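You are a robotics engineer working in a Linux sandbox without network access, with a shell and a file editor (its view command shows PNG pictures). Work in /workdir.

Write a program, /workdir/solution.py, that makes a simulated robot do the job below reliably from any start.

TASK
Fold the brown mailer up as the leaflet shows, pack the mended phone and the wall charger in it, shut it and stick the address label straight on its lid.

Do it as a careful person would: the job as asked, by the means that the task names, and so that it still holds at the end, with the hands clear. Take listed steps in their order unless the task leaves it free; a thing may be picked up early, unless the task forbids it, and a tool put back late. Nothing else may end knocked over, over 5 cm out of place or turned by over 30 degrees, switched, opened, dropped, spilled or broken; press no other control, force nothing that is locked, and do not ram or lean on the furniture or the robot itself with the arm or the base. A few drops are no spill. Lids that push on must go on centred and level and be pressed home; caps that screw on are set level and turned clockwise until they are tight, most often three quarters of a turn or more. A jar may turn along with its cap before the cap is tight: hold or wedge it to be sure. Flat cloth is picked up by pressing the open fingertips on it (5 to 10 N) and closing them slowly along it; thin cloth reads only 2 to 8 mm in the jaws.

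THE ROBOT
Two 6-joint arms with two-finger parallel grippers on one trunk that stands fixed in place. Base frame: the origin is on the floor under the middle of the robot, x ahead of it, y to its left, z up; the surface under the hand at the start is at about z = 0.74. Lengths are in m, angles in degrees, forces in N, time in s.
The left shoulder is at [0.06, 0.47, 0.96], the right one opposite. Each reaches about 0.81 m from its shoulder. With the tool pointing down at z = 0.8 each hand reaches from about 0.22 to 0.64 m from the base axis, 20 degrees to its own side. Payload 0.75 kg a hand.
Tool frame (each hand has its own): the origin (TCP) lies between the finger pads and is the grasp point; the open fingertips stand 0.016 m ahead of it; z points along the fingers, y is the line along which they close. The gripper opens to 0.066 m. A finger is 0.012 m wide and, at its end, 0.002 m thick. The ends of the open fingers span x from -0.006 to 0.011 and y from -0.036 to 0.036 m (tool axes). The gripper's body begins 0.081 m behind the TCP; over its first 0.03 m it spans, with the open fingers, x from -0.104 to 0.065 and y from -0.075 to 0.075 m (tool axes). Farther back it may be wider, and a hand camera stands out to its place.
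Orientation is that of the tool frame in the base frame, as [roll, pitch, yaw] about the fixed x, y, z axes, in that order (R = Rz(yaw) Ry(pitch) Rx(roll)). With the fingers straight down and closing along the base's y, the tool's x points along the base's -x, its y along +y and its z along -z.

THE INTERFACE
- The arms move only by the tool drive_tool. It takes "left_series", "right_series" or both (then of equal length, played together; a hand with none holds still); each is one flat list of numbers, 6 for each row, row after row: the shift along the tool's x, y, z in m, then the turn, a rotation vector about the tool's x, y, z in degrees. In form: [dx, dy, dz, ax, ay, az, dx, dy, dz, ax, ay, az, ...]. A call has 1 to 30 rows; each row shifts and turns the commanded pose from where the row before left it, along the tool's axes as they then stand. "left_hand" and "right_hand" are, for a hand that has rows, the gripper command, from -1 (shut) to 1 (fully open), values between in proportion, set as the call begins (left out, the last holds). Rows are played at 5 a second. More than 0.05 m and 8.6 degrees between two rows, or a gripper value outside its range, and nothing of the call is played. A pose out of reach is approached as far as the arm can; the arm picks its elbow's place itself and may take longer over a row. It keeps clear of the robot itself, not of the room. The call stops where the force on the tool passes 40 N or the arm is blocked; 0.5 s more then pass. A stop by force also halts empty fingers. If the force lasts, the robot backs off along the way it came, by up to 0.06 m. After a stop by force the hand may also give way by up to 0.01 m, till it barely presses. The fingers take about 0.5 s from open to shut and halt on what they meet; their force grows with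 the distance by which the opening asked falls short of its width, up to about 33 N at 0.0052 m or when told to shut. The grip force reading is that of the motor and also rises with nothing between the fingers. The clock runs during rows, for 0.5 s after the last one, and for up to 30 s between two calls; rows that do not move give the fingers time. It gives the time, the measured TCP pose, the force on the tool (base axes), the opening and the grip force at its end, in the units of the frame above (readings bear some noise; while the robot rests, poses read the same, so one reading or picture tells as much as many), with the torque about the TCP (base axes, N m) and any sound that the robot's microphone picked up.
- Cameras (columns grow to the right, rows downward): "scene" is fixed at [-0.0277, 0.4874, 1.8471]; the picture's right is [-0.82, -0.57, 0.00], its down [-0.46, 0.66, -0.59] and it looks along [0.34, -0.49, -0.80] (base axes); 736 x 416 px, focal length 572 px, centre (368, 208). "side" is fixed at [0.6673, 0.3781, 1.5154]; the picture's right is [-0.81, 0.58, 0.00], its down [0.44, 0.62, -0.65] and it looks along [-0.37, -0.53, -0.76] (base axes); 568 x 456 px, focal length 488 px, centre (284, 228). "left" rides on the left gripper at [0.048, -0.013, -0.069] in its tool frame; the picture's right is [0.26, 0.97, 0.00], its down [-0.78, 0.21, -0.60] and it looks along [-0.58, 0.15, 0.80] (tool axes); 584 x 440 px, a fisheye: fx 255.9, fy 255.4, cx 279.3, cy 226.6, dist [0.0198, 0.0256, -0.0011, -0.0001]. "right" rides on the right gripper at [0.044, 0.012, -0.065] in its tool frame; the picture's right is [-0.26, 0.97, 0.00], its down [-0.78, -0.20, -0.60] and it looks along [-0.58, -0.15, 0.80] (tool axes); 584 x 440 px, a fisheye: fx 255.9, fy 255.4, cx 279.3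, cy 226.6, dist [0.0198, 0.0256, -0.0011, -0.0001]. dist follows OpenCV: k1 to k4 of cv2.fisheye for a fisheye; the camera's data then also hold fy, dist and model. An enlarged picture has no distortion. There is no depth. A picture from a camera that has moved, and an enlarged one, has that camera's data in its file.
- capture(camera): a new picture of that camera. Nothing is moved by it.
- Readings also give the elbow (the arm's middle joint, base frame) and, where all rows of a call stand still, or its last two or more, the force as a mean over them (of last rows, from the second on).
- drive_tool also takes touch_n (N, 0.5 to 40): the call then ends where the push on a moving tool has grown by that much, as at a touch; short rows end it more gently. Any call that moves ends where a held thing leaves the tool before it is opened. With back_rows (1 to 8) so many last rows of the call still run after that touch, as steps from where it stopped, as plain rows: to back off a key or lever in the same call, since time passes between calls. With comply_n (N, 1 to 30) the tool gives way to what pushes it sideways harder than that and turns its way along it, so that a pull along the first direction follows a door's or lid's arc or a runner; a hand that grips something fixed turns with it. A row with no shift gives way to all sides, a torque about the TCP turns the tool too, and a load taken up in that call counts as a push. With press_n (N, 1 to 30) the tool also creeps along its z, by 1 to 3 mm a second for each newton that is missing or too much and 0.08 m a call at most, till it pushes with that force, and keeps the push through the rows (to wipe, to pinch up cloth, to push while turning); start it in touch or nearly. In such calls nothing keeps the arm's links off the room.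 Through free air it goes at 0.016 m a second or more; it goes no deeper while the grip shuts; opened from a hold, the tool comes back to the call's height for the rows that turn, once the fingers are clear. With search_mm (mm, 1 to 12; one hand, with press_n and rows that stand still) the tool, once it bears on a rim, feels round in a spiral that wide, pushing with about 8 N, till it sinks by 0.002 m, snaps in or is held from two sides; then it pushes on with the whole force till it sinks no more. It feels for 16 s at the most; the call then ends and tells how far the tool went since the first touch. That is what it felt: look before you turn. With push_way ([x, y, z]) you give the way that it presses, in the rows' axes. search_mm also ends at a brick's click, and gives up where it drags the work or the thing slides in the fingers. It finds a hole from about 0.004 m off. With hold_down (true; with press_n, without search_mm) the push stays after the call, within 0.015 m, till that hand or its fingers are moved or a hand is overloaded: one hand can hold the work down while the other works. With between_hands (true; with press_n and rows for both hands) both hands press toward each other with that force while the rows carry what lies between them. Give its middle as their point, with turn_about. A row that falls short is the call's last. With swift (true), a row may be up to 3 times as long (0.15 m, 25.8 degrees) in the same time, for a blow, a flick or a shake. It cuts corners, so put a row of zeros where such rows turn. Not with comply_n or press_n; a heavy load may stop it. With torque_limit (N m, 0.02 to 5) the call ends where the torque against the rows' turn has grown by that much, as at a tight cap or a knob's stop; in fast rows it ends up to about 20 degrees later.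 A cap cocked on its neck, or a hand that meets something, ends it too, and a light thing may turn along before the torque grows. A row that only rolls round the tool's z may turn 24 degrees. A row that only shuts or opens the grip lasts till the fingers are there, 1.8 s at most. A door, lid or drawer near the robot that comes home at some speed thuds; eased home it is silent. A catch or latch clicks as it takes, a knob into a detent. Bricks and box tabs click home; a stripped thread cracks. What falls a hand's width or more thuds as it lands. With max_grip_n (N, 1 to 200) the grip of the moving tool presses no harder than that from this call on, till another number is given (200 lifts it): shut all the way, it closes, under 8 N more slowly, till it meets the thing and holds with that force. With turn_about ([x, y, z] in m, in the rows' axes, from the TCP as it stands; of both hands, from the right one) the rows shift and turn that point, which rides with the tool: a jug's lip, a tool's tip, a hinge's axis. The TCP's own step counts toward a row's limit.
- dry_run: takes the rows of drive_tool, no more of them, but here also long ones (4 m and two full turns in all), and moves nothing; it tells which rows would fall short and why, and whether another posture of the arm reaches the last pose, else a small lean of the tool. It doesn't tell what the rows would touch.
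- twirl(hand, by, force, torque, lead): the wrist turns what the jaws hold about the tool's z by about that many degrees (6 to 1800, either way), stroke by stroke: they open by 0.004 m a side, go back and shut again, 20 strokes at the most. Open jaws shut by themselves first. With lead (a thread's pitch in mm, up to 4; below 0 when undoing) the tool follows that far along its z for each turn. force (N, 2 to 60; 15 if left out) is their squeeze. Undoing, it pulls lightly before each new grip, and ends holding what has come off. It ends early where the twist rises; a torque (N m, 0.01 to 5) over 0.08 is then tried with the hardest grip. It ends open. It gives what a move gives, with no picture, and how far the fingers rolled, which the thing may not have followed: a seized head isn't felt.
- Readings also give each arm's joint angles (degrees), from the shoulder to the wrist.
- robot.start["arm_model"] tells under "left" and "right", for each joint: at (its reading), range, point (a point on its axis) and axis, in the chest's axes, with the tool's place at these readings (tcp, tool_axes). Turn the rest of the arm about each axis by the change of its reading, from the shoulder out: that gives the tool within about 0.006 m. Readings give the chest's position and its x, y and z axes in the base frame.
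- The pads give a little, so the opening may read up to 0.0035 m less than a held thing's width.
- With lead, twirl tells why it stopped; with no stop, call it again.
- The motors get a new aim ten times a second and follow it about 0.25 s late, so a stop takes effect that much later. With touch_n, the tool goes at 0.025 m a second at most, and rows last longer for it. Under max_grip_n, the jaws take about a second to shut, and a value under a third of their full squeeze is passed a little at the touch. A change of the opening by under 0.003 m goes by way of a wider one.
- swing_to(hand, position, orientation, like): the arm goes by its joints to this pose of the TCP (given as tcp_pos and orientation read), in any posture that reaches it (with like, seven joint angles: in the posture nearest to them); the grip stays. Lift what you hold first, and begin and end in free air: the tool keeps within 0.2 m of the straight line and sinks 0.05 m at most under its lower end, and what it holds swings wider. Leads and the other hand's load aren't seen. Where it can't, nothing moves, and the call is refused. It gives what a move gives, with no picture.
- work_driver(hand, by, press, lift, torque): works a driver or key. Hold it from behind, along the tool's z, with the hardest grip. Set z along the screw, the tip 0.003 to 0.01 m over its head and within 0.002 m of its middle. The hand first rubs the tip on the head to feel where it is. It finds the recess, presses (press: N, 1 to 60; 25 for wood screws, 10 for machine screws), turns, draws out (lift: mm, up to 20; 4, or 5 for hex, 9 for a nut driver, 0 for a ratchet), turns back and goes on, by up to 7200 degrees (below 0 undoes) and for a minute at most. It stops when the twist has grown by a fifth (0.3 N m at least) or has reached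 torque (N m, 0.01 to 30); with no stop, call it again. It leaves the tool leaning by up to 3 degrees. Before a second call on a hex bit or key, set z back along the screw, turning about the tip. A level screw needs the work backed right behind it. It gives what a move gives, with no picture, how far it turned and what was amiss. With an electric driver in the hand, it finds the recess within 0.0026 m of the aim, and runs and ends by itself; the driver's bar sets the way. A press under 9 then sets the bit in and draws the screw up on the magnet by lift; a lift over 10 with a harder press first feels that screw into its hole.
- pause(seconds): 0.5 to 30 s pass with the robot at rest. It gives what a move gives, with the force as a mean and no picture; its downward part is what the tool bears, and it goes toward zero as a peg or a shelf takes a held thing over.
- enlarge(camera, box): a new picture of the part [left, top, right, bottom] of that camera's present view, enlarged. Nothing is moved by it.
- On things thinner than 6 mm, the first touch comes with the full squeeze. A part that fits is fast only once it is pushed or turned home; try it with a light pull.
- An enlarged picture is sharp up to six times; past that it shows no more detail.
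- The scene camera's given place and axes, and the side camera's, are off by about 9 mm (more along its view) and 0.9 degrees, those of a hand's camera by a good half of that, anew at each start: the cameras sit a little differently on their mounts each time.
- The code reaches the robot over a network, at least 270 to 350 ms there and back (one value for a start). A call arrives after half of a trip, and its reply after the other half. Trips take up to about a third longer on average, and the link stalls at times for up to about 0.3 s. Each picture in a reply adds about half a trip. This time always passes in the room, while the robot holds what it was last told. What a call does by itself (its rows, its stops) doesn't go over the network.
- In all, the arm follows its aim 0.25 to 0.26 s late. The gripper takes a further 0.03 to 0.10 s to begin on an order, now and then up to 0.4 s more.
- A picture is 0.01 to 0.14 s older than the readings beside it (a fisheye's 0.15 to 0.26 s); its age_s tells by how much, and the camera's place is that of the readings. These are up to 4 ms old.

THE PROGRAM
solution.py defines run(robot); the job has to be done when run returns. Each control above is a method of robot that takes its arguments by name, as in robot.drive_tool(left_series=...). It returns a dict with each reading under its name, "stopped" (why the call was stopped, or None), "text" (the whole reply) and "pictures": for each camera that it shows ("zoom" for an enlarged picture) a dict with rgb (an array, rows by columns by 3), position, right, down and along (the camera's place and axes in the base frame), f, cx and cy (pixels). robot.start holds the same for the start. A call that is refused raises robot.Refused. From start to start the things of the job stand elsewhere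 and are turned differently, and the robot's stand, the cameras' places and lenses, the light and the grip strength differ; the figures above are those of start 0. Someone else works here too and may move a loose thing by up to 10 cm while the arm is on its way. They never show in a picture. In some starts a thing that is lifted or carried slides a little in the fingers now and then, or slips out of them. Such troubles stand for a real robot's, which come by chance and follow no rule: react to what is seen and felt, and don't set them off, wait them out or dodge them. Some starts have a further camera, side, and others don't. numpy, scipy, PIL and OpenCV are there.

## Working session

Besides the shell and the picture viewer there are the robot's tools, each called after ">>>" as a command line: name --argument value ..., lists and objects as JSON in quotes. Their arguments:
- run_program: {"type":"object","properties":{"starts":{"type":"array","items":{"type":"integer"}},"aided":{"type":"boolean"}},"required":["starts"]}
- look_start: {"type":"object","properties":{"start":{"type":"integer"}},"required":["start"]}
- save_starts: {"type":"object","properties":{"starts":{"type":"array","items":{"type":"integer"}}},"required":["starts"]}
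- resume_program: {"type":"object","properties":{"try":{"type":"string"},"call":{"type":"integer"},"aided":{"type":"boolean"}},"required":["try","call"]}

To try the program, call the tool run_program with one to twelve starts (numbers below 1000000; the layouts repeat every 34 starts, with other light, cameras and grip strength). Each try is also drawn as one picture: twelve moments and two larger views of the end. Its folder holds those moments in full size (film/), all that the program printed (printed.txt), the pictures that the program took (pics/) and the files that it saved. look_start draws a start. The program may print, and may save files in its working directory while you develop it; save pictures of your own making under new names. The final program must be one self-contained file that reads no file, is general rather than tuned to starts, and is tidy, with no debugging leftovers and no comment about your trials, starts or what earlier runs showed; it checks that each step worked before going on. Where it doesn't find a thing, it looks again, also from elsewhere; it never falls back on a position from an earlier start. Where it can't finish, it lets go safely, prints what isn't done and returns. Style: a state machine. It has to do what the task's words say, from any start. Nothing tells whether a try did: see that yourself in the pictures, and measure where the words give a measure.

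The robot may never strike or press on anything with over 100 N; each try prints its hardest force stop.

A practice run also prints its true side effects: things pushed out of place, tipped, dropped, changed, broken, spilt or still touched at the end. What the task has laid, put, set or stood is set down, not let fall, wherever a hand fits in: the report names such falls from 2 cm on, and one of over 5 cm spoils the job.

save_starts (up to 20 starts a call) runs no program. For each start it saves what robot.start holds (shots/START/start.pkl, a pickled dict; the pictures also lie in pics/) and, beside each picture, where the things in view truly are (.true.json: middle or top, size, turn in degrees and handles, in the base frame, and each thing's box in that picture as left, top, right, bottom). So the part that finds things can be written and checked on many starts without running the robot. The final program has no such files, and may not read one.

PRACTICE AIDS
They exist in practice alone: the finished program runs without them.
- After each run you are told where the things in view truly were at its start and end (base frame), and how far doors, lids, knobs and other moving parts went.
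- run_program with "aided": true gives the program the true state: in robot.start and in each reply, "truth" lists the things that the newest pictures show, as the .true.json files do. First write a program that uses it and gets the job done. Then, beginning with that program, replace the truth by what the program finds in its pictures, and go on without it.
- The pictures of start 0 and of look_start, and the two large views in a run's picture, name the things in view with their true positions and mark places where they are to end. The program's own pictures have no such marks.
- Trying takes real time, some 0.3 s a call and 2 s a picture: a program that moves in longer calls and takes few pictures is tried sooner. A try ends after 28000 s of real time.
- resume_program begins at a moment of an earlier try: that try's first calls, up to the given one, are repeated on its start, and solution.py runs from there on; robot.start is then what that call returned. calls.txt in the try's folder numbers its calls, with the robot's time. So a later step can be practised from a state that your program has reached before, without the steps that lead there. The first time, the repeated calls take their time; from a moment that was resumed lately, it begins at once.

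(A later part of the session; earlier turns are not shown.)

```bash
cd /workdir; cat src/base.py src/motion.py
```

```text
import copy
from collections import Counter, namedtuple

import cv2
import numpy as np
from scipy import ndimage
from scipy.optimize import least_squares
from scipy.spatial import cKDTree
from scipy.spatial.transform import Rotation

SIDES = ('left', 'right')
BOTH = SIDES[::-1]
OTHER = {'left': 'right', 'right': 'left'}
SIGN = {'left': -1, 'right': 1}
TABLE = 0.74
UP = np.array([0., 0., 1.])


class Trouble(Exception):
    """A step did not work out."""


class Slipped(Trouble):
    """What a hand held has left it."""


    """Things have been rearranged, so the step has to begin anew."""


# ---------------------------------------------------------------- geometry

def unit(v):
    v = np.asarray(v, float)
    return v / np.linalg.norm(v)


def pose(p=(0, 0, 0), R=np.eye(3)):
    T = np.eye(4)
    T[:3, :3], T[:3, 3] = R, p
    return T


def inv(T):
    return pose(-T[:3, :3].T @ T[:3, 3], T[:3, :3].T)


def on_table(x, y, yaw, z=0.):
    return pose([x, y, TABLE + z], rot([0, 0, np.radians(yaw)]))


def where(T):
    """x, y and yaw of a pose on the table."""
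    return np.array([T[0, 3], T[1, 3], np.degrees(np.arctan2(T[1, 0], T[0, 0]))])


def apply(T, X):
    return np.asarray(X, float) @ T[:3, :3].T + T[:3, 3]


def skew(a):
    return np.array([[0, -a[2], a[1]], [a[2], 0, -a[0]], [-a[1], a[0], 0]])


def rot(v):
    angle = np.linalg.norm(v)
    if angle < 1e-12:
        return np.eye(3)
    K = skew(np.asarray(v) / angle)
    return np.eye(3) + np.sin(angle) * K + (1 - np.cos(angle)) * K @ K


def rotv(R):
    w = np.array([R[2, 1] - R[1, 2], R[0, 2] - R[2, 0], R[1, 0] - R[0, 1]]) / 2
    sin, cos = np.linalg.norm(w), (np.trace(R) - 1) / 2
    if cos < -0.9:
        return Rotation.from_matrix(R).as_rotvec()
    return w if sin < 1e-9 else w * np.arctan2(sin, cos) / sin


def nudge(x):
    """The pose for a small shift and turn."""
    return pose(x[:3], rot(x[3:]))


def deviation(A, B):
    D = inv(A) @ B
    return np.r_[D[:3, 3], rotv(D[:3, :3])]


def axes(z, y):
    """The rotation with this z axis whose y axis is nearest to y."""
    z = unit(z)
    y = unit(np.asarray(y, float) - z * np.dot(y, z))
    return np.column_stack([np.cross(y, z), y, z])


def squared_up(M):
    u, _, v = np.linalg.svd(M)
    return u @ v


def between(A, B, f):
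    turn = rotv(A[:3, :3].T @ B[:3, :3])
    return pose(A[:3, 3] + f * (B[:3, 3] - A[:3, 3]), A[:3, :3] @ rot(f * turn))


def apart(A, B):
    """Distance in metres and angle in degrees between two poses."""
    return np.linalg.norm(A[:3, 3] - B[:3, 3]), np.degrees(np.linalg.norm(rotv(A[:3, :3].T @ B[:3, :3])))


def raised(T, mm):
    return pose([0, 0, mm / 1000]) @ T


def backed(T, mm):
    return T @ pose([0, 0, -mm / 1000])


def grid(*lines):
    return np.stack(np.meshgrid(*lines, indexing='ij'), -1).reshape(-1, len(lines))


def sind(a):
    return np.sin(np.radians(a))


def cosd(a):
    return np.cos(np.radians(a))


# ---------------------------------------------------------------- arms

JOINTS = [0, 1, 3, 4, 5, 6]                             # the third reading is no real joint
TIP = pose([0.003, 0, 0.016])                           # between the fingertips, from the TCP
OPEN = 0.066
GIVE = 1 / np.array([48., 265., 227., 11., 40., 10.])   # radians per N m of outer load
SAG = np.radians([0, .2, .19, 1.2, .5, 2])              # radians per N m of the arm's weight
LAG = np.radians([.27, .1, .15, .14, .17, .3])          # by friction
LOAD_LAG = np.radians([0, .115, .125, 0, 0, 0])         # by friction, per N m


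class Chain:
    """Kinematics of one arm, from its joints to the point between its fingertips."""

    def __init__(self, model, chest):
        self.q0 = np.radians(model['at'])[JOINTS]
        self.limits = np.radians(model['range'])[JOINTS]
        self.points = np.array(model['point'])[JOINTS] + chest
        self.axes = np.array([unit(model['axis'][j]) for j in JOINTS])
        self.end = pose(np.array(model['tcp']) + chest, squared_up(np.array(model['tool_axes']).T)) @ TIP
        self.K = np.array([skew(a) for a in self.axes])
        self.K2 = self.K @ self.K

    def forward(self, q):
        """Pose, Jacobian and the places of the joints."""
        d = (q - self.q0)[:, None, None]
        turns = np.eye(3) + np.sin(d) * self.K + (1 - np.cos(d)) * self.K2
        R, t, A, P = np.eye(3), np.zeros(3), np.zeros((6, 3)), np.zeros((6, 3))
        for i in range(6):
            A[i], P[i] = R @ self.axes[i], R @ self.points[i] + t
            R = R @ turns[i]
            t = P[i] - R @ self.points[i]
        T = pose(t, R) @ self.end
        return T, np.vstack([np.cross(A, T[:3, 3] - P).T, A.T]), P

    def inverse(self, T, q):
        """Joints near q for a pose, and by how much they miss it."""
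        for _ in range(40):
            F, J, _ = self.forward(q)
            e = np.r_[T[:3, 3] - F[:3, 3], rotv(T[:3, :3] @ F[:3, :3].T)]
            if np.abs(e).max() < 2e-5:
                break
            d = np.linalg.solve(J.T @ J + 1e-5 * np.eye(6), J.T @ e)
            q = np.clip(q + d / max(1, np.abs(d).max() / 0.3), *self.limits.T)
        return q, np.linalg.norm(e[:3]) + 0.1 * np.linalg.norm(e[3:])

    def postures(self, T):
        """Joints for many poses at once, with the elbow up and the wrist bent the usual way; NaN out of reach."""
        shoulder, elbow, wrist = self.points[[1, 2, 4]]
        upper, fore = np.linalg.norm(elbow - shoulder), np.linalg.norm(wrist - elbow)
        reach = np.vstack([wrist, (T @ inv(self.end) @ [*wrist, 1])[:, :3]]) - shoulder
        r = np.linalg.norm(reach, axis=1)
        opposite = lambda a, b, c: np.arccos(np.clip((a * a + b * b - c * c) / (2 * a * b), -1, 1))
        swing = np.arctan2(reach[:, 1], reach[:, 0]) * self.axes[0, 2]
        d = np.column_stack([swing, -np.arcsin(reach[:, 2] / r) - opposite(upper, r, fore), -opposite(upper, fore, r)])
        d = d[1:] - d[0]
        arm = Rotation.from_rotvec(d[:, :1] * self.axes[0]) * Rotation.from_rotvec((d[:, 1:2] + d[:, 2:]) * self.axes[1])
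        frame = axes(np.cross(self.axes[3], self.axes[4]), self.axes[4])
        straight = rot(-self.q0[4] * self.axes[4])
        hand = frame.T @ arm.inv().as_matrix() @ T[:, :3, :3] @ (straight @ self.end[:3, :3]).T @ frame
        roll, spin = np.arctan2(hand[:, 1, 0], -hand[:, 2, 0]), np.arctan2(hand[:, 0, 1], hand[:, 0, 2])
        spin = spin * np.sign(straight @ self.axes[5] @ self.axes[3])
        q = self.q0 + np.column_stack([d, roll, np.arccos(np.clip(hand[:, 0, 0], -1, 1)) - self.q0[4], spin])
        q = (q + np.pi) % (2 * np.pi) - np.pi
        return np.where(r[1:, None] < upper + fore, q, np.nan)

    def weight(self, q):
        """Rough torque of the arm's own weight on each joint."""
        T, J, P = self.forward(q)
        masses = ((0.8, (P[1] + P[2]) / 2, 1), (0.7, (P[2] + P[4]) / 2, 2), (0.6, apply(T, [-0.02, 0, -0.125]), 5))
        return sum(np.einsum('ij,ij->i', J[3:].T, np.cross(p - P, -9.81 * m * UP)) * (np.arange(6) <= last)
                   for m, p, last in masses)


class Arm:
    """One arm: where it truly is, and what to command so that its soft, sticky joints get somewhere."""

    def __init__(self, side, start):
        self.side = side
        self.chain = Chain(start['arm_model'][side], np.array(start['chest position']))
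        self.offset, self.base = np.zeros(6), np.eye(4)
        self.way, self.trim, self.force = np.zeros(6), np.zeros(6), np.zeros(3)
        self.command, self.grip, self.load = None, OPEN, None
        self.read(start)
        self.aim = self.q

    def read(self, reply):
        R = Rotation.from_euler('xyz', reply[self.side + '_orientation'], degrees=True).as_matrix()
        self.measured = pose(reply[self.side + '_tcp_pos'], R)
        T = self.measured @ TIP
        q = np.radians(reply[self.side + '_joint angles'])[JOINTS]
        F, J, _ = self.chain.forward(q)
        weight = np.repeat([10., 1.], 3)
        e, J = np.r_[T[:3, 3] - F[:3, 3], rotv(R @ F[:3, :3].T)] * weight, J * weight[:, None]
        self.q = q + np.linalg.solve(J.T @ J + np.eye(6), J.T @ e)
        self.gap = reply[self.side + '_finger_gap']
        self.squeeze = reply[self.side + '_finger_force']

    def true(self, q):
        return self.base @ self.chain.forward(q + self.offset)[0]

    @property
    def T(self):
        return self.true(self.q)

    @property
    def goal(self):
        return self.true(self.aim)

    def balls(self):
        """Balls that cover the arm and its hand: centres and radii."""
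        _, shoulder, elbow, _, wrist, _ = self.chain.forward(self.q + self.offset)[2]
        links = np.vstack([np.linspace(a, b, 12) for a, b in ((shoulder - 0.1 * UP, shoulder), (shoulder, elbow), (elbow, wrist))])
        hand = hand_points(self.T, self.gap)
        radii = np.r_[np.repeat([0.085, 0.058, 0.042], 12), np.tile(0.008 - 0.18 * FINGER_POINTS[:, 2], 2), np.full(len(PALM_POINTS), 0.015)]
        return np.column_stack([np.vstack([links, hand]), radii])

    def solve(self, T, near=None):
        q, miss = self.chain.inverse(inv(self.base) @ T, (self.aim if near is None else near) + self.offset)
        q = q - self.offset
        inside = np.all(np.abs(q - self.chain.limits.mean(1)) < np.ptp(self.chain.limits, axis=1) / 2 - 0.05)
        return q if miss < 5e-4 and inside else None

    def posture(self, T):
        """Joints for a pose, with the wrist bent the usual way; None if there are none."""
        q = self.chain.postures((inv(self.base) @ T)[None])[0] - self.offset
        return self.solve(T, q) if q[4] > 0.12 else None

    def ease(self, T):
        """For many poses, how many degrees the joints stay from their limits and from a straight elbow or wrist."""
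        q = self.chain.postures(inv(self.base) @ T) - self.offset
        low, high = self.chain.limits.T
        spare = np.column_stack([q - low, high - q, (q[:, 2] - 0.3) / 2, q[:, 4] - 0.1, (2.85 - np.abs(q[:, 3])) / 2,
                                 (high[5] - np.abs(q[:, 5])) / 2.5])
        return np.nan_to_num(np.degrees(spare.min(1)), nan=-90)

    def along(self, path):
        aims = [self.aim]
        for T in path:
            aims.append(self.solve(T, aims[-1]))
            if aims[-1] is None:
                raise Trouble(f'the {self.side} hand cannot reach {np.round(T[:3, 3], 3)}')
        return aims[1:]

    def drive(self, q, force):
        """Joint command under which the arm comes to rest at q while it pushes with a force."""
        weight, load = self.chain.weight(q), -self.chain.forward(q)[1][:3].T @ force
        return q - SAG * weight - GIVE * load + self.way * (LAG + LOAD_LAG * np.abs(weight)) + self.trim


class Hands:
    """Moves both arms through true poses of their fingertips."""

    def __init__(self, robot):
        self.robot = robot
        self.arm = {side: Arm(side, robot.start) for side in SIDES}
        self.clicks = 0

    def take(self, reply):
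        if 'left_tcp_pos' in reply:
            for arm in self.arm.values():
                arm.read(reply)
        self.clicks += any('sound' in key and 'click' in str(value) for key, value in reply.items())
        return reply

    def swing(self, side, q):
        """Go by the joints; this also makes the robot's commanded pose known."""
        arm = self.arm[side]
        arm.way, arm.trim, arm.force = np.zeros(6), np.zeros(6), np.zeros(3)
        command = arm.drive(q, arm.force)
        T = arm.chain.forward(command)[0] @ inv(TIP)
        self.take(self.robot.swing_to(
            hand=side, position=T[:3, 3].tolist(), like=np.insert(np.degrees(command), 2, 0).tolist(),
            orientation=Rotation.from_matrix(T[:3, :3]).as_euler('xyz', degrees=True).tolist()))
        arm.command, arm.aim = T, q

    def go(self, ways, step=0.03, turn=7., grip=None, force=None, **options):
        """Lead hands together, each through its poses; step and turn are the most per row."""
        ways = {s: w if isinstance(w, list) else [w] for s, w in ways.items()}
        for side in list(grip or ()) + list(force or ()):
            ways.setdefault(side, [self.arm[side].goal])
        legs = max(len(w) for w in ways.values())
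        ways = {s: [self.arm[s].goal] + w + w[-1:] * (legs - len(w)) for s, w in ways.items()}
        paths = {s: [] for s in ways}
        for i in range(legs):
            n = max(np.divide(apart(w[i], w[i + 1]), (step, turn)).max() for w in ways.values())
            n = max(1, int(np.ceil(n - 1e-6)))
            for s, w in ways.items():
                paths[s] += [between(w[i], w[i + 1], (k + 1) / n) for k in range(n)]
        return self.lead({s: self.arm[s].along(path) for s, path in paths.items()}, grip, force, **options)

    def lead(self, aims, grip=None, force=None, free=False, wait=0, sliding=False, **options):
        """Lead the hands through joint angles; a new force to push with comes on by degrees."""
        commands = {s: [] for s in aims}
        for s, path in aims.items():
            arm = self.arm[s]
            push = np.array((force or {}).get(s, arm.force), float)
            before = arm.q if free else arm.aim
            arm.trim = arm.trim * (not free)
            for k, q in enumerate(path):
                arm.way = np.clip(arm.way + (q - before) / np.radians(0.06), -1, 1)
                driven, before = arm.drive(q, arm.force + (push - arm.force) * (k + 1) / len(path)), q
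                commands[s].append(arm.chain.forward(driven)[0] @ inv(TIP))
            arm.aim, arm.force = path[-1], push
        for s, gap in (grip or {}).items():
            self.arm[s].grip = gap
            options[s + '_hand'] = float(np.clip(2 * gap / OPEN - 1, -1, 1))
            options.setdefault('max_grip_n', 200)
        ends = {s: (self.arm[s].aim, self.arm[s].force) for s in aims}
        for _ in range(4):
            try:
                return self.play(commands, wait, options)
            except Slipped:
                if not sliding:
                    raise
                commands = {s: c[-1:] for s, c in commands.items()}
                for s in aims:
                    self.arm[s].aim, self.arm[s].force = ends[s]

    def play(self, commands, wait, options):
        rows = {s: [] for s in commands}
        for targets in zip(*commands.values()):
            starts = [self.arm[s].command for s in commands]
            n = int(max(np.divide(apart(A, B), (0.0495, 8.5)).max() for A, B in zip(starts, targets))) + 1
            for s, A, B in zip(commands, starts, targets):
                for k in range(n):
                    D = inv(between(A, B, k / n)) @ between(A, B, (k + 1) / n)
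                    rows[s] += D[:3, 3].tolist() + np.degrees(rotv(D[:3, :3])).tolist()
                self.arm[s].command = B
        rows = {s: r + [0.] * 6 * wait for s, r in rows.items()}
        for i in range(0, max(map(len, rows.values())), 180):
            self.drive({s: r[i:i + 180] for s, r in rows.items()}, options)

    def drive(self, rows, options):
        reply = self.take(self.robot.drive_tool(**{s + '_series': r for s, r in rows.items()}, **options))
        why = reply['stopped'] or next((f'{k}: {v}' for k, v in reply.items() if 'out of reach' in k), None)
        if why:
            holding = {s: (arm.aim, arm.force) for s, arm in self.arm.items() if s not in rows and s not in why and arm.force.any()}
            for side, arm in self.arm.items():      # a stop resets the commanded poses of both hands
                self.swing(side, arm.q)
            for side, (aim, force) in holding.items():
                self.lead({side: [aim]}, force={side: force}, sliding=True)
            raise (Slipped if 'left the tool' in why else Trouble)(why)

    def close(self, side, gap, most=200, wait=2):
        """Set a hand's opening while it stands still."""
        self.arm[side].grip, self.arm[side].load = gap, None
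        try:
            self.drive({side: [0.] * 6 * wait}, {side + '_hand': 2 * gap / OPEN - 1, 'max_grip_n': most})
        except Slipped:
            pass
        return self.arm[side].gap

    def error(self, side):
        return self.arm[side].goal[:3, 3] - self.arm[side].T[:3, 3]

    def settle(self, *sides, within=0.001, tries=3):
        """Correct what is left between the hands and their goals."""
        trims = {s: self.arm[s].trim for s in sides}
        for _ in range(tries):
            off = [s for s in sides if np.linalg.norm(self.error(s)) > within]
            if not off:
                break
            for s in off:
                arm = self.arm[s]
                if np.linalg.norm(self.error(s)) > 0.015:
                    raise Trouble(f'something is in the way of the {s} hand')
                miss = arm.aim - arm.q
                miss = miss * (np.abs(miss) > np.radians(0.03))
                same = miss * arm.way > 0
                arm.trim = arm.trim + np.where(same, 0.9, 0.3) * miss
                arm.way = np.where(miss == 0, arm.way / 2, np.clip(arm.way * same + miss / np.radians(0.12), -1, 1))
            self.go({s: self.arm[s].goal for s in off})
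        for s in sides:
            if np.linalg.norm(self.error(s)) > 0.005:       # it leans on something
                self.arm[s].trim = trims[s]
```

```bash
cd /workdir; cat src/shape.py src/card.py src/room.py src/eyes.py
```

```text
# ---------------------------------------------------------------- the gripper's shape

def block(x, y, back):
    return [(-1, 0, 0, -x[0]), (1, 0, 0, x[1]), (0, -1, 0, -y[0]), (0, 1, 0, y[1]), (0, 0, 1, -back[0]), (0, 0, -1, back[1])]


def solid(planes):
    planes = np.array(planes, float)
    return planes / np.linalg.norm(planes[:, :3], axis=1)[:, None] * [1, 1, 1, 0.001]


FINGER = solid(block((-23, 30), (0, 27), (0, 87)) + [(0, 1, .47, 2), (1, 0, .35, 5), (-1, 0, .35, 5)])
PALM_BLOCKS = [((-23, 30), (-77, 77), (87, 110)), ((-116, -68), (-24, 24), (107, 150)), ((33, 60), (-35, 35), (82, 110)),
               ((-70, 36), (-36, 36), (110, 240))]
PALM = [solid(block(*b)) for b in PALM_BLOCKS]


def lattice(*spans, step):
    """Points on the faces of a block."""
    X = grid(*[np.linspace(a, b, int(np.ceil((b - a) / step)) + 1) for a, b in spans])
    return X[((X == X.min(0)) | (X == X.max(0))).any(1)]


STAND_FRONT, STAND_TOP = 0.18, 0.862     # the robot keeps its hands ahead of the one or above the other
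STAND_BALLS = grid([0.11, 0.145], np.arange(-0.6, 0.6, 0.025), [0.828], [0.03])
PALM_POINTS = np.vstack([lattice(*b, step=20) for b in PALM_BLOCKS]) * [.001, .001, -.001]
FINGER_POINTS = np.array([(x * min(5 + .35 * d, 26), y * min(2 + .47 * d, 27), -d)
                          for d in (4, 16, 28, 40, 52, 64, 76) for x in (-1, 1) for y in (0, 1)]) / 1000
FINGERTIPS = np.array([[0, 0.035, 0], [0, -0.035, 0]])


def hand_points(T, gap):
    finger = FINGER_POINTS + [0, gap / 2, 0]
    return apply(T, np.vstack([finger, finger * [1, -1, 1], PALM_POINTS]))


def hand_distance(T, gap, X, fingers=True):
    """Roughly how far each point is from a gripper at pose T."""
    L = apply(inv(T), X)
    parts = [(L, part) for part in PALM]
    if fingers:
        parts.append((np.column_stack([L[:, 0], np.abs(L[:, 1]) - gap / 2, L[:, 2]]), FINGER))
    return np.min([(Y @ part[:, :3].T - part[:, 3]).max(1) for Y, part in parts], axis=0)

# ---------------------------------------------------------------- the mailer
# Its frame lies under the middle of its floor: u to the right, v to the back, z up.

CARD = 0.0026
WALLS = {'back': 1, 'front': -1}
HEEL = np.array([0, 0.0515, 0])
Panel = namedtuple('Panel', 'parent pivot axis outline')


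def panel(parent, pivot, axis, outline):
    outline = np.array(outline) / 1000
    if cv2.contourArea(np.float32(outline), True) < 0:
        outline = outline[::-1]
    return Panel(parent, np.array([*np.divide(pivot, 1000), CARD / 2]), np.array([*axis, 0.]), outline)


def cut_blank():
    """The panels as they lie flat (mm), each with the crease that joins it to its parent."""
    whole = lambda half: half + [(-u, v) for u, v in half[::-1]]
    panels = {
        'floor': panel(None, (0, 0), (1, 0), whole([(88.3, -51.5), (88.3, 51.5)])),
        'front': panel('floor', (0, -51.5), (-1, 0), whole(
            [(0.01, -100.3), (5.1, -101.7), (8.8, -105.4), (10.2, -110.4), (85, -110.4), (85, -51.5)])),
        'back': panel('floor', (0, 51.5), (1, 0), whole([(85, 51.5), (85, 110.6)])),
        'lid': panel('back', (0, 110.6), (1, 0), whole([(77, 110.6), (77, 210.2)])),
        'tuck': panel('lid', (0, 210.2), (1, 0), whole(
            [(72.1, 210.2), (72.1, 240.7), (70.5, 249), (65.7, 256.3), (58.5, 261), (50, 262.7)]))}
    ear = [(85, 107.8), (107.7, 106.7), (131.5, 92.7), (131.5, 59.2), (127.3, 55), (85, 54.5)]
    flaps = (
        ('outer', 'floor', 88.3, [(88.3, -51.5), (93, -52.8), (147.3, -52.8), (147.3, 52.8), (93, 52.8), (88.3, 51.5)]),
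        ('top', '{} outer', 147.3, [(147.3, -48.6), (154.1, -48.6), (154.1, 48.6), (147.3, 48.6)]),
        ('inner', '{} top', 154.1, [(154.1, -48.6), (209.6, -45.5), (209.6, -9.1), (212.6, -7), (212.6, 7), (209.6, 9.1),
                                    (209.6, 45.5), (154.1, 48.6)]),
        ('front ear', 'front', 85, [(u, -v) for u, v in ear]),
        ('back ear', 'back', 85, ear),
        ('wing', 'lid', 77, [(77, 203.3), (126.3, 186.2), (126.3, 155), (115, 136.7), (101.5, 122.7), (91.5, 117), (77, 113.7)]))
    for side, sign in SIGN.items():
        for name, parent, crease, outline in flaps:
            panels[f'{side} {name}'] = panel(parent.format(side), (sign * crease, 0), (0, -sign), [(sign * u, v) for u, v in outline])
    return panels


PANELS = cut_blank()
NAMES = list(PANELS)
CREASES = NAMES[1:]
SLOTS = [np.array([(s * 78.8, -10.9), (s * 78.8, 10.9), (s * 83.4, 10.9), (s * 83.4, -10.9)][::s]) / 1000 for s in (-1, 1)]


def carries(crease, name):
    return name is not None and (name == crease or carries(crease, PANELS[name].parent))


def panel_poses(folds):
    """Where each panel is, in the mailer's frame, when the creases are folded by these angles.

    The floor's angle is that by which it is tipped up about the back crease."""
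    R = rot([-np.radians(folds.get('floor', 0.)), 0, 0])
    poses = {'floor': pose(HEEL - R @ HEEL, R)}
    for name in CREASES:
        p = PANELS[name]
        R = rot(p.axis * np.radians(folds.get(name, 0.)))
        poses[name] = poses[p.parent] @ pose(p.pivot - R @ p.pivot, R)
    return poses


def along_outline(outline, step):
    """Points along a polygon, and the outward direction at each."""
    points, outward = [], []
    for a, b in zip(outline, np.roll(outline, -1, 0)):
        n = int(round(np.linalg.norm(b - a) / step))
        points += [a + (b - a) * (k + 0.5) / n for k in range(n)]
        outward += [unit(b - a)[::-1] * [1, -1]] * n
    return np.array(points), np.array(outward)


def rim_samples():
    """Points round all panels: the panel, the place, the outward direction and the crease (0 at a cut edge)."""
    rows = []
    for k, (name, own) in enumerate(PANELS.items()):
        joins = [c for c in CREASES if name in (c, PANELS[c].parent)]
        for outline in [own.outline] + SLOTS * (name == 'floor'):
            for xy, out in zip(*along_outline(outline, 0.005)):
                on = [c for c in joins if abs((xy - PANELS[c].pivot[:2]) @ PANELS[c].axis[1::-1]) < 1e-4]
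                rows.append([k, *xy, 0, *out, 0, NAMES.index(on[0]) if on else 0])
    rows = np.array(rows)
    return rows[:, 0].astype(int), rows[:, 1:4], rows[:, 4:7], rows[:, 7].astype(int)


RIM_PANEL, RIM, RIM_OUT, RIM_CREASE = rim_samples()
BOUNDS = np.array([((p.outline.max(0) + p.outline.min(0)) / 2, np.ptp(p.outline, axis=0) / 2) for p in PANELS.values()])
CARRIES = np.array([[carries(c, name) for c in NAMES] for name in NAMES])
OUTLINES = {name: np.insert(along_outline(p.outline, 0.005)[0], 2, CARD / 2, 1) for name, p in PANELS.items()}


def inside(outline, xy):
    a, b, x, y = outline.T, np.roll(outline, -1, 0).T, xy[:, :1], xy[:, 1:2]
    return (((a[1] > y) != (b[1] > y)) & (x < a[0] + (y - a[1]) * (b[0] - a[0]) / (b[1] - a[1] + 1e-12))).sum(1) % 2 == 1


def panel_fill(name):
    outline = PANELS[name].outline
    xy = grid(*[np.arange(a + 0.006, b, 0.012) for a, b in zip(outline.min(0), outline.max(0))])
    xy = np.vstack([xy[inside(outline, xy)], RIM[RIM_PANEL == NAMES.index(name), :2][::2]])
    return np.column_stack([xy, np.full(len(xy), CARD / 2)])


FILL = {name: panel_fill(name) for name in NAMES}


def card_points(box, folds):
    return np.vstack([apply(box @ T, FILL[name]) for name, T in panel_poses(folds).items()])


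def edges_in_view(folds, eye):
    """The edges that an eye sees: points, outward directions, directions along them, panels, and the points of the outline."""
    frames = np.array(list(panel_poses(folds).values()))
    eyes = np.einsum('kji,kj->ki', frames[:, :3, :3], eye - frames[:, :3, 3])
    faces = CARD * (eyes[:, 2] > CARD / 2)
    R = frames[RIM_PANEL, :3, :3]
    X = np.einsum('nij,nj->ni', R, RIM + faces[RIM_PANEL, None] * UP) + frames[RIM_PANEL, :3, 3]
    far = np.linalg.norm(eye - X, axis=1)
    bent = np.array([True] + [abs(folds.get(c, 0)) > 45 for c in CREASES])
    seen = ((np.abs(eyes[RIM_PANEL, 2]) > 0.12 * far) | (RIM_CREASE == 0)) & bent[RIM_CREASE]
    L = X @ frames[:, :3, :3] - np.einsum('kj,kji->ki', frames[:, :3, 3], frames[:, :3, :3])[:, None]
    t = (faces[:, None] - L[..., 2]) / (eyes[:, 2:] - L[..., 2] + 1e-12)
    hits = L[..., :2] + t[..., None] * (eyes[:, None, :2] - L[..., :2])
    near = (t * far > 0.001) & (t < 1) & (np.abs(hits - BOUNDS[:, None, 0]) < BOUNDS[:, None, 1]).all(2)
    for k in np.flatnonzero(near.any(1)):
        behind = np.flatnonzero(seen & near[k] & (RIM_PANEL != k))
        seen[behind[inside(PANELS[NAMES[k]].outline, hits[k, behind])]] = False
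    out = np.einsum('nij,nj->ni', R[seen], RIM_OUT[seen])
    X, normal, panels = X[seen], R[seen, :, 2], RIM_PANEL[seen]
    thickness = (CARD - 2 * faces[panels]) * (np.sum(out * (eye - X), 1) > 0) * (RIM_CREASE[seen] == 0)
    return X, out, np.cross(out, normal), panels, X + thickness[:, None] * normal

# ---------------------------------------------------------------- the room on the table

SIZES = {'phone': np.array([0.112, 0.049, 0.016]), 'charger': np.array([0.086, 0.035, 0.018]),
         'label': np.array([0.052, 0.074, 0.075]), 'feeder': np.array([0.12, 0.118, 0.075])}
CELL = 0.004
MAP_X, MAP_Y, MAP_Z = np.arange(0.06, 0.9, CELL), np.arange(-0.64, 0.64, CELL), np.arange(CELL / 2, 0.32, CELL)


def signed_distance(solid):
    return np.float32(ndimage.distance_transform_edt(~solid) - ndimage.distance_transform_edt(solid) + solid - 0.5) * CELL


def within(T, distance):
    """The map's cells round a pose."""
    return np.hypot(MAP_X[:, None] - T[0, 3], MAP_Y - T[1, 3]) < distance


def look_up(field, X):
    cells = np.rint((X - [MAP_X[0], MAP_Y[0], TABLE + MAP_Z[0]]) / CELL).astype(np.int32)
    return field[tuple(cells[..., i].clip(0, n - 1) for i, n in enumerate(field.shape))]


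def block_distance(T, size, X):
    """How far points are from a block that stands on the table at pose T."""
    d = np.abs(apply(inv(T), X) - size * UP / 2) - size / 2
    return np.linalg.norm(d.clip(0), axis=-1) + d.max(-1).clip(max=0)


class Room:
    """The table's outline, the heights of what stands on it for good, and the loose things."""

    def __init__(self, table, heights, things):
        self.table, self.things = signed_distance(~table), things
        self.field = signed_distance(heights[..., None] > MAP_Z)

    def support(self, X):
        """How far points are from the table's edge, on its inner side."""
        return look_up(self.table, X)

    def clearance(self, X, but=()):
        d = look_up(self.field, X)
        for name, T in self.things.items():
            if name not in but:
                near = (np.abs(X[..., 0] - T[0, 3]) < 0.12) & (np.abs(X[..., 1] - T[1, 3]) < 0.12)
                d[near] = np.minimum(d[near], block_distance(T, SIZES[name], X[near]))
        return d


def carried(frames, X):
    """The points X as each of many frames carries them."""
    return np.float32(X) @ np.float32(frames[:, :3, :3]).transpose(0, 2, 1) + np.float32(frames[:, None, :3, 3])


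def frames_at(places):
    frames = np.tile(pose([0, 0, TABLE]), (len(places), 1, 1))
    frames[:, :2, 3], frames[:, :3, :3] = places[:, :2], Rotation.from_euler('z', places[:, 2:], degrees=True).as_matrix()
    return frames

# ---------------------------------------------------------------- pictures

def camera_pose(data):
    return pose(data['position'], squared_up(np.column_stack([data['right'], data['down'], data['along']])))


class Picture:
    """A picture, the pose of its camera, and where in it card, bare table and the robot are."""

    def __init__(self, data, T, balls):
        self.T, self.balls = T, balls
        self.f, self.centre = np.array([data['f'], data.get('fy', data['f'])]), np.array([data['cx'], data['cy']]) - 0.5
        self.dist = np.array(data['dist']) if data.get('model') == 'fisheye' else None
        self.rgb = cv2.GaussianBlur(data['rgb'].astype(np.float32), (0, 0), 0.8)
        red, blue = self.rgb[..., 0], self.rgb[..., 2]
        self.warmth = (red - blue) / (red + blue + 20)
        bluish = (self.warmth < -0.2) & (blue > 55)
        level = np.median(blue[bluish]) if bluish.mean() > 0.01 else 180
        self.table = np.float32(bluish & (blue > 0.55 * level))
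        self.white = np.float32(np.clip((self.rgb.min(2) / level - 0.3) / 0.7, 0, 1) * np.clip(2 - np.abs(self.warmth) / 0.14, 0, 1))
        self.kind = np.float32((self.warmth > 0.13) & (red > 40)) - bluish
        self.mask_robot()
        self.layers, self.small = np.dstack([red, blue - red, self.warmth, self.clear]), (self.kind * self.clear)[::2, ::2]

    def mask_robot(self):
        """free: where the robot cannot be; clear: that, and where else card or table shows."""
        self.free = np.ones(self.rgb.shape[:2], np.float32)
        C = apply(inv(self.T), self.balls[:, :3])
        far = np.linalg.norm(C, axis=1)
        shown = (C[:, 2] > 0.3 * far) & (far > 1.3 * self.balls[:, 3])
        size = self.balls[:, 3] * self.f[0] / (far if self.dist is not None else np.maximum(C[:, 2], 0.01))
        for px, r in zip(self.pixels(self.balls[shown, :3]), size[shown]):
            cv2.circle(self.free, (int(px[0]), int(px[1])), int(r) + 1, 0, -1)
        plain = np.float32(((self.kind > 0) & (self.rgb[..., 0] > 60)) | (self.table > 0) | (self.white > 0.7))
        plain = cv2.erode(cv2.morphologyEx(plain, cv2.MORPH_CLOSE, np.ones((9, 9))), np.ones((3, 3)))
        self.clear = np.maximum(self.free, plain)
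        if self.dist is not None:
            rows, columns = np.indices(self.clear.shape)
            rim = np.hypot(columns - self.centre[0], rows - self.centre[1]) > 1.06 * self.f[0]
            self.clear[rim] = self.free[rim] = 0

    def pixels(self, X):
        C = (X - self.T[:3, 3]) @ self.T[:3, :3]
        if self.dist is None:
            return C[..., :2] / np.maximum(C[..., 2:], 1e-3) * self.f + self.centre
        r = np.linalg.norm(C[..., :2], axis=-1, keepdims=True) + 1e-9
        angle = np.minimum(np.arctan2(r, C[..., 2:]), 1.6)
        return C[..., :2] / r * angle * np.polyval([*self.dist[::-1], 1], angle ** 2) * self.f + self.centre

    def read(self, image, px):
        """An image's values at these pixels; zero outside it."""
        flat = np.float32(px).reshape(-1, 2)
        padded = np.vstack([flat, np.zeros((1000 - len(flat) % 1000, 2), np.float32)]).reshape(-1, 1000, 2)
        values = cv2.remap(image, padded, None, cv2.INTER_LINEAR)
        return values.reshape(-1, *image.shape[2:])[:len(flat)].reshape(px.shape[:-1] + image.shape[2:])

    def at(self, image, X):
        px = self.pixels(X)
        return (self.read(image, px).T * self.read(self.clear, px).T).T


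def from_above(pictures, images, height):
    """The images of all pictures as a map of the plane at this height, and how many show each place."""
    X = grid(MAP_X, MAP_Y, [TABLE + height])
    total = sum(p.at(image, X) for p, image in zip(pictures, images))
    count = sum(p.at(p.clear, X) for p in pictures)
    return [np.float32(v).reshape(len(MAP_X), len(MAP_Y)) for v in (total / np.maximum(count, 1), count)]


def best_matches(layers, yaws, allowed=True, most=1):
    """Where on the maps their templates (points with weights) fit best: scores and poses, well apart."""
    scores = np.zeros((len(yaws), len(MAP_X), len(MAP_Y)), np.float32)
    for score, yaw in zip(scores, yaws):
        for chart, points, weights in layers:
            cells = np.round(points[:, :2] @ rot([0, 0, np.radians(yaw)])[:2, :2].T / CELL).astype(int)
            half = np.abs(cells).max()
            kernel = np.zeros((2 * half + 1,) * 2, np.float32)
            np.add.at(kernel, tuple((cells + half).T), weights)
            score += cv2.filter2D(np.float32(chart), -1, kernel, borderType=cv2.BORDER_CONSTANT)
    best, matches = np.where(allowed, scores.max(0), -9), []
    for _ in range(most):
        i, j = np.unravel_index(best.argmax(), best.shape)
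        matches.append((best[i, j], on_table(MAP_X[i], MAP_Y[j], yaws[scores[:, i, j].argmax()])))
        best[within(matches[-1][1], 0.04)] = -9
    return matches


def find_blank(pictures):
    """Roughly where the flat blank lies: card within its outline, table round it."""
    chart, _ = from_above(pictures, [p.kind for p in pictures], CARD)
    card = card_points(np.eye(4), {})
    ring = (RIM + 0.016 * RIM_OUT)[RIM_CREASE == 0]
    ring = ring[~np.any([inside(p.outline, ring) for p in PANELS.values()], axis=0)]
    layers = [(chart, card, 0.5 / len(card)), (chart, ring, -0.5 / len(ring))]
    yaw = where(best_matches(layers, range(-180, 180, 6))[0][1])[2]
    return best_matches(layers, yaw + np.arange(-4, 5))[0]


def relief(pictures, box, things):
    """The table's outline, and the heights of what stands on it: space through which table or blank shows is empty."""
    panels = [apply(box, np.insert(along_outline(p.outline, 0.002)[0], 2, CARD, 1)) for p in PANELS.values()]
    masks = []
    for p in pictures:
        blank = np.zeros(p.clear.shape, np.uint8)
        for outline in panels:
            cv2.fillPoly(blank, [np.int32(p.pixels(outline).clip(-999, 2000))], 1)
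        masks.append(np.maximum(p.table, cv2.dilate(blank, np.ones((5, 5))) * (p.warmth > -0.3) * (p.rgb[..., 0] > 45)))
    cells, shape = grid(MAP_X, MAP_Y, [TABLE]), (len(MAP_X), len(MAP_Y))
    parts = ndimage.label(ndimage.binary_opening((sum(p.at(p.table, cells) for p in pictures) > 1.5).reshape(shape), iterations=3))[0]
    main = np.bincount(parts[parts > 0]) > 0.15 * np.bincount(parts[parts > 0]).max()
    table = cv2.fillPoly(np.zeros(shape, np.uint8), [cv2.convexHull(np.int32(np.argwhere(main[parts])[:, ::-1]))], 1) > 0
    loose = np.min([block_distance(T, SIZES[name], cells) for name, T in things.items()] + [np.ones(len(cells))], axis=0)
    heights, taken = np.zeros(len(cells)), np.flatnonzero(ndimage.binary_erosion(table, iterations=7).ravel() & (loose > 0.018))
    for z in np.r_[0.004, np.arange(0.01, 0.1, 0.01), np.arange(0.1, 0.33, 0.025)]:
        taken = taken[sum(p.at(mask, cells[taken] + z * UP) for p, mask in zip(pictures, masks)) < 1.5]
        heights[taken] = z + 0.004
    return table, ndimage.grey_opening(heights.reshape(shape), 2)


Edges = namedtuple('Edges', 'X normal target panel strength')


def match_edges(picture, box, folds, reach):
    """The mailer's edges in view: points, their normals in the picture, where the picture has them, panels, and how plainly.

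    An edge is where lit card ends, where the blue table begins, or where lit card begins beyond a shaded panel."""
    X, out, along, panels, outline = edges_in_view(folds, apply(inv(box), picture.T[:3, 3]))
    px, outward, ahead, rim = picture.pixels(apply(box, np.array([X, X + 1e-4 * out, X + 1e-4 * along, outline])))
    normal = (ahead - px)[:, ::-1] * [1, -1]
    normal *= (np.sign(np.sum(normal * (outward - px), 1)) / (np.linalg.norm(normal, axis=1) + 1e-12))[:, None]
    beside = np.array([px - 5 * normal, px + 5 * normal])
    shown = (picture.read(picture.clear, beside).min(0) > 0.99) & picture.read(picture.kind, beside).any(0)
    X, px, rim, normal, panels = X[shown], px[shown], rim[shown], normal[shown], panels[shown]
    steps = np.arange(-reach - 5, reach + 6)
    face, beyond = (np.moveaxis(picture.read(picture.layers, p[:, None] + steps[:, None] * normal[:, None]), 2, 0) for p in (px, rim))
    at = lambda values, k: values[:, 5 + k:2 * reach + 6 + k]
    red, _, warmth, clear = face
    drop = (at(red, -1) - at(red, 1)) / (np.maximum(at(red, -2), at(red, 2)) + 25)
    lit = lambda k: np.clip(np.minimum(at(warmth, 3 * k), at(warmth, 5 * k)) / 0.08 - 1, 0, 1) * (at(red, 3 * k) > 45)
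    _, cool, warmth_beyond, _ = beyond
    rise = (at(cool, 1) - at(cool, -1)) / (np.abs(at(cool, 3)) + 60)
    slopes = np.array([drop, rise, -drop])
    score = np.minimum(slopes, 0.2) * (slopes > 0.05) * [
        lit(-1), 0.9 * (at(warmth_beyond, 3) < -0.22) * (at(warmth_beyond, -3) > -0.17), 0.7 * lit(1) * (at(warmth, -3) > -0.17)]
    score *= (slopes >= np.roll(slopes, 1, 2)) & (slopes >= np.roll(slopes, -1, 2)) & (np.minimum(at(clear, -5), at(clear, 5)) > 0.99)
    score[..., [0, -1]] = 0
    n = np.arange(len(X))
    kind, k = np.divmod(np.hstack(score * np.exp(-0.5 * (steps[5:-5] / reach) ** 2)).argmax(1), 2 * reach + 1)
    a, b, c = (slopes[kind, n, (k + i).clip(0, 2 * reach)] for i in (-1, 0, 1))
    shift = k - reach + 0.5 * (a - c) / np.minimum(a - 2 * b + c, -1e-6)
    return Edges(apply(box, X), normal, px + shift.clip(-reach, reach)[:, None] * normal, panels, score[kind, n, k] / 0.2)


def edge_errors(picture, X, normal, target):
    """How many pixels each point is from its edge, and how that changes as the point moves."""
    px = picture.pixels(X)
    slope = np.column_stack([np.sum((picture.pixels(X + 1e-5 * e) - px) * normal, 1) / 1e-5 for e in np.eye(3)])
    return np.sum((px - target) * normal, 1), slope


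def turn_to_blank(picture, box):
    """Turn a picture's camera, coarsely, to where the blank's outline has card inside and table outside."""
    X, out, *_ = edges_in_view({}, apply(inv(box), picture.T[:3, 3]))
    width = 0.03 * np.linalg.norm(apply(box, X) - picture.T[:3, 3], axis=1)[:, None]
    sides = apply(box, np.array([X - width * out, X + width * out])[:, ::4])
    kind, start = cv2.GaussianBlur(picture.kind * picture.clear, (0, 0), 3), picture.T

    def score(turn):
        picture.T = start @ pose(R=rot(turn))
        inner, outer = picture.read(kind, picture.pixels(sides))
        return np.minimum(inner, -outer).clip(0).sum()
    span = np.arange(-9, 9.1, 1.5)
    score(max(np.radians(grid(span, span, [-5, 0, 5])), key=score))


def fit_to_blank(picture, box, reaches):
    """Move a picture's camera till the blank's edges fit. Gives the fit's weight matrix and how many points fit."""
    start, prior = picture.T, np.diag(np.repeat([0.02, 0.1], 3) ** -2.)
    for reach in reaches:
        edges = match_edges(picture, box, {}, reach)
        X, normal, target = (values[edges.strength > 0] for values in edges[:3])
        for k in range(5):
            error, slope = edge_errors(picture, X, normal, target)
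            slope = slope @ picture.T[:3, :3]
            J = -np.hstack([slope, np.cross(apply(inv(picture.T), X), slope)])
            weight = (1 + (error / max(0.5, reach / (3 + 1.5 * k))) ** 2) ** -2 / max(1, reach / 4) ** 2
            H = J.T @ (J * weight[:, None]) + prior
            picture.T = picture.T @ nudge(-np.linalg.solve(H, J.T @ (weight * error) + prior @ deviation(start, picture.T)))
    return H, np.sum(np.abs(error) < 1)
```

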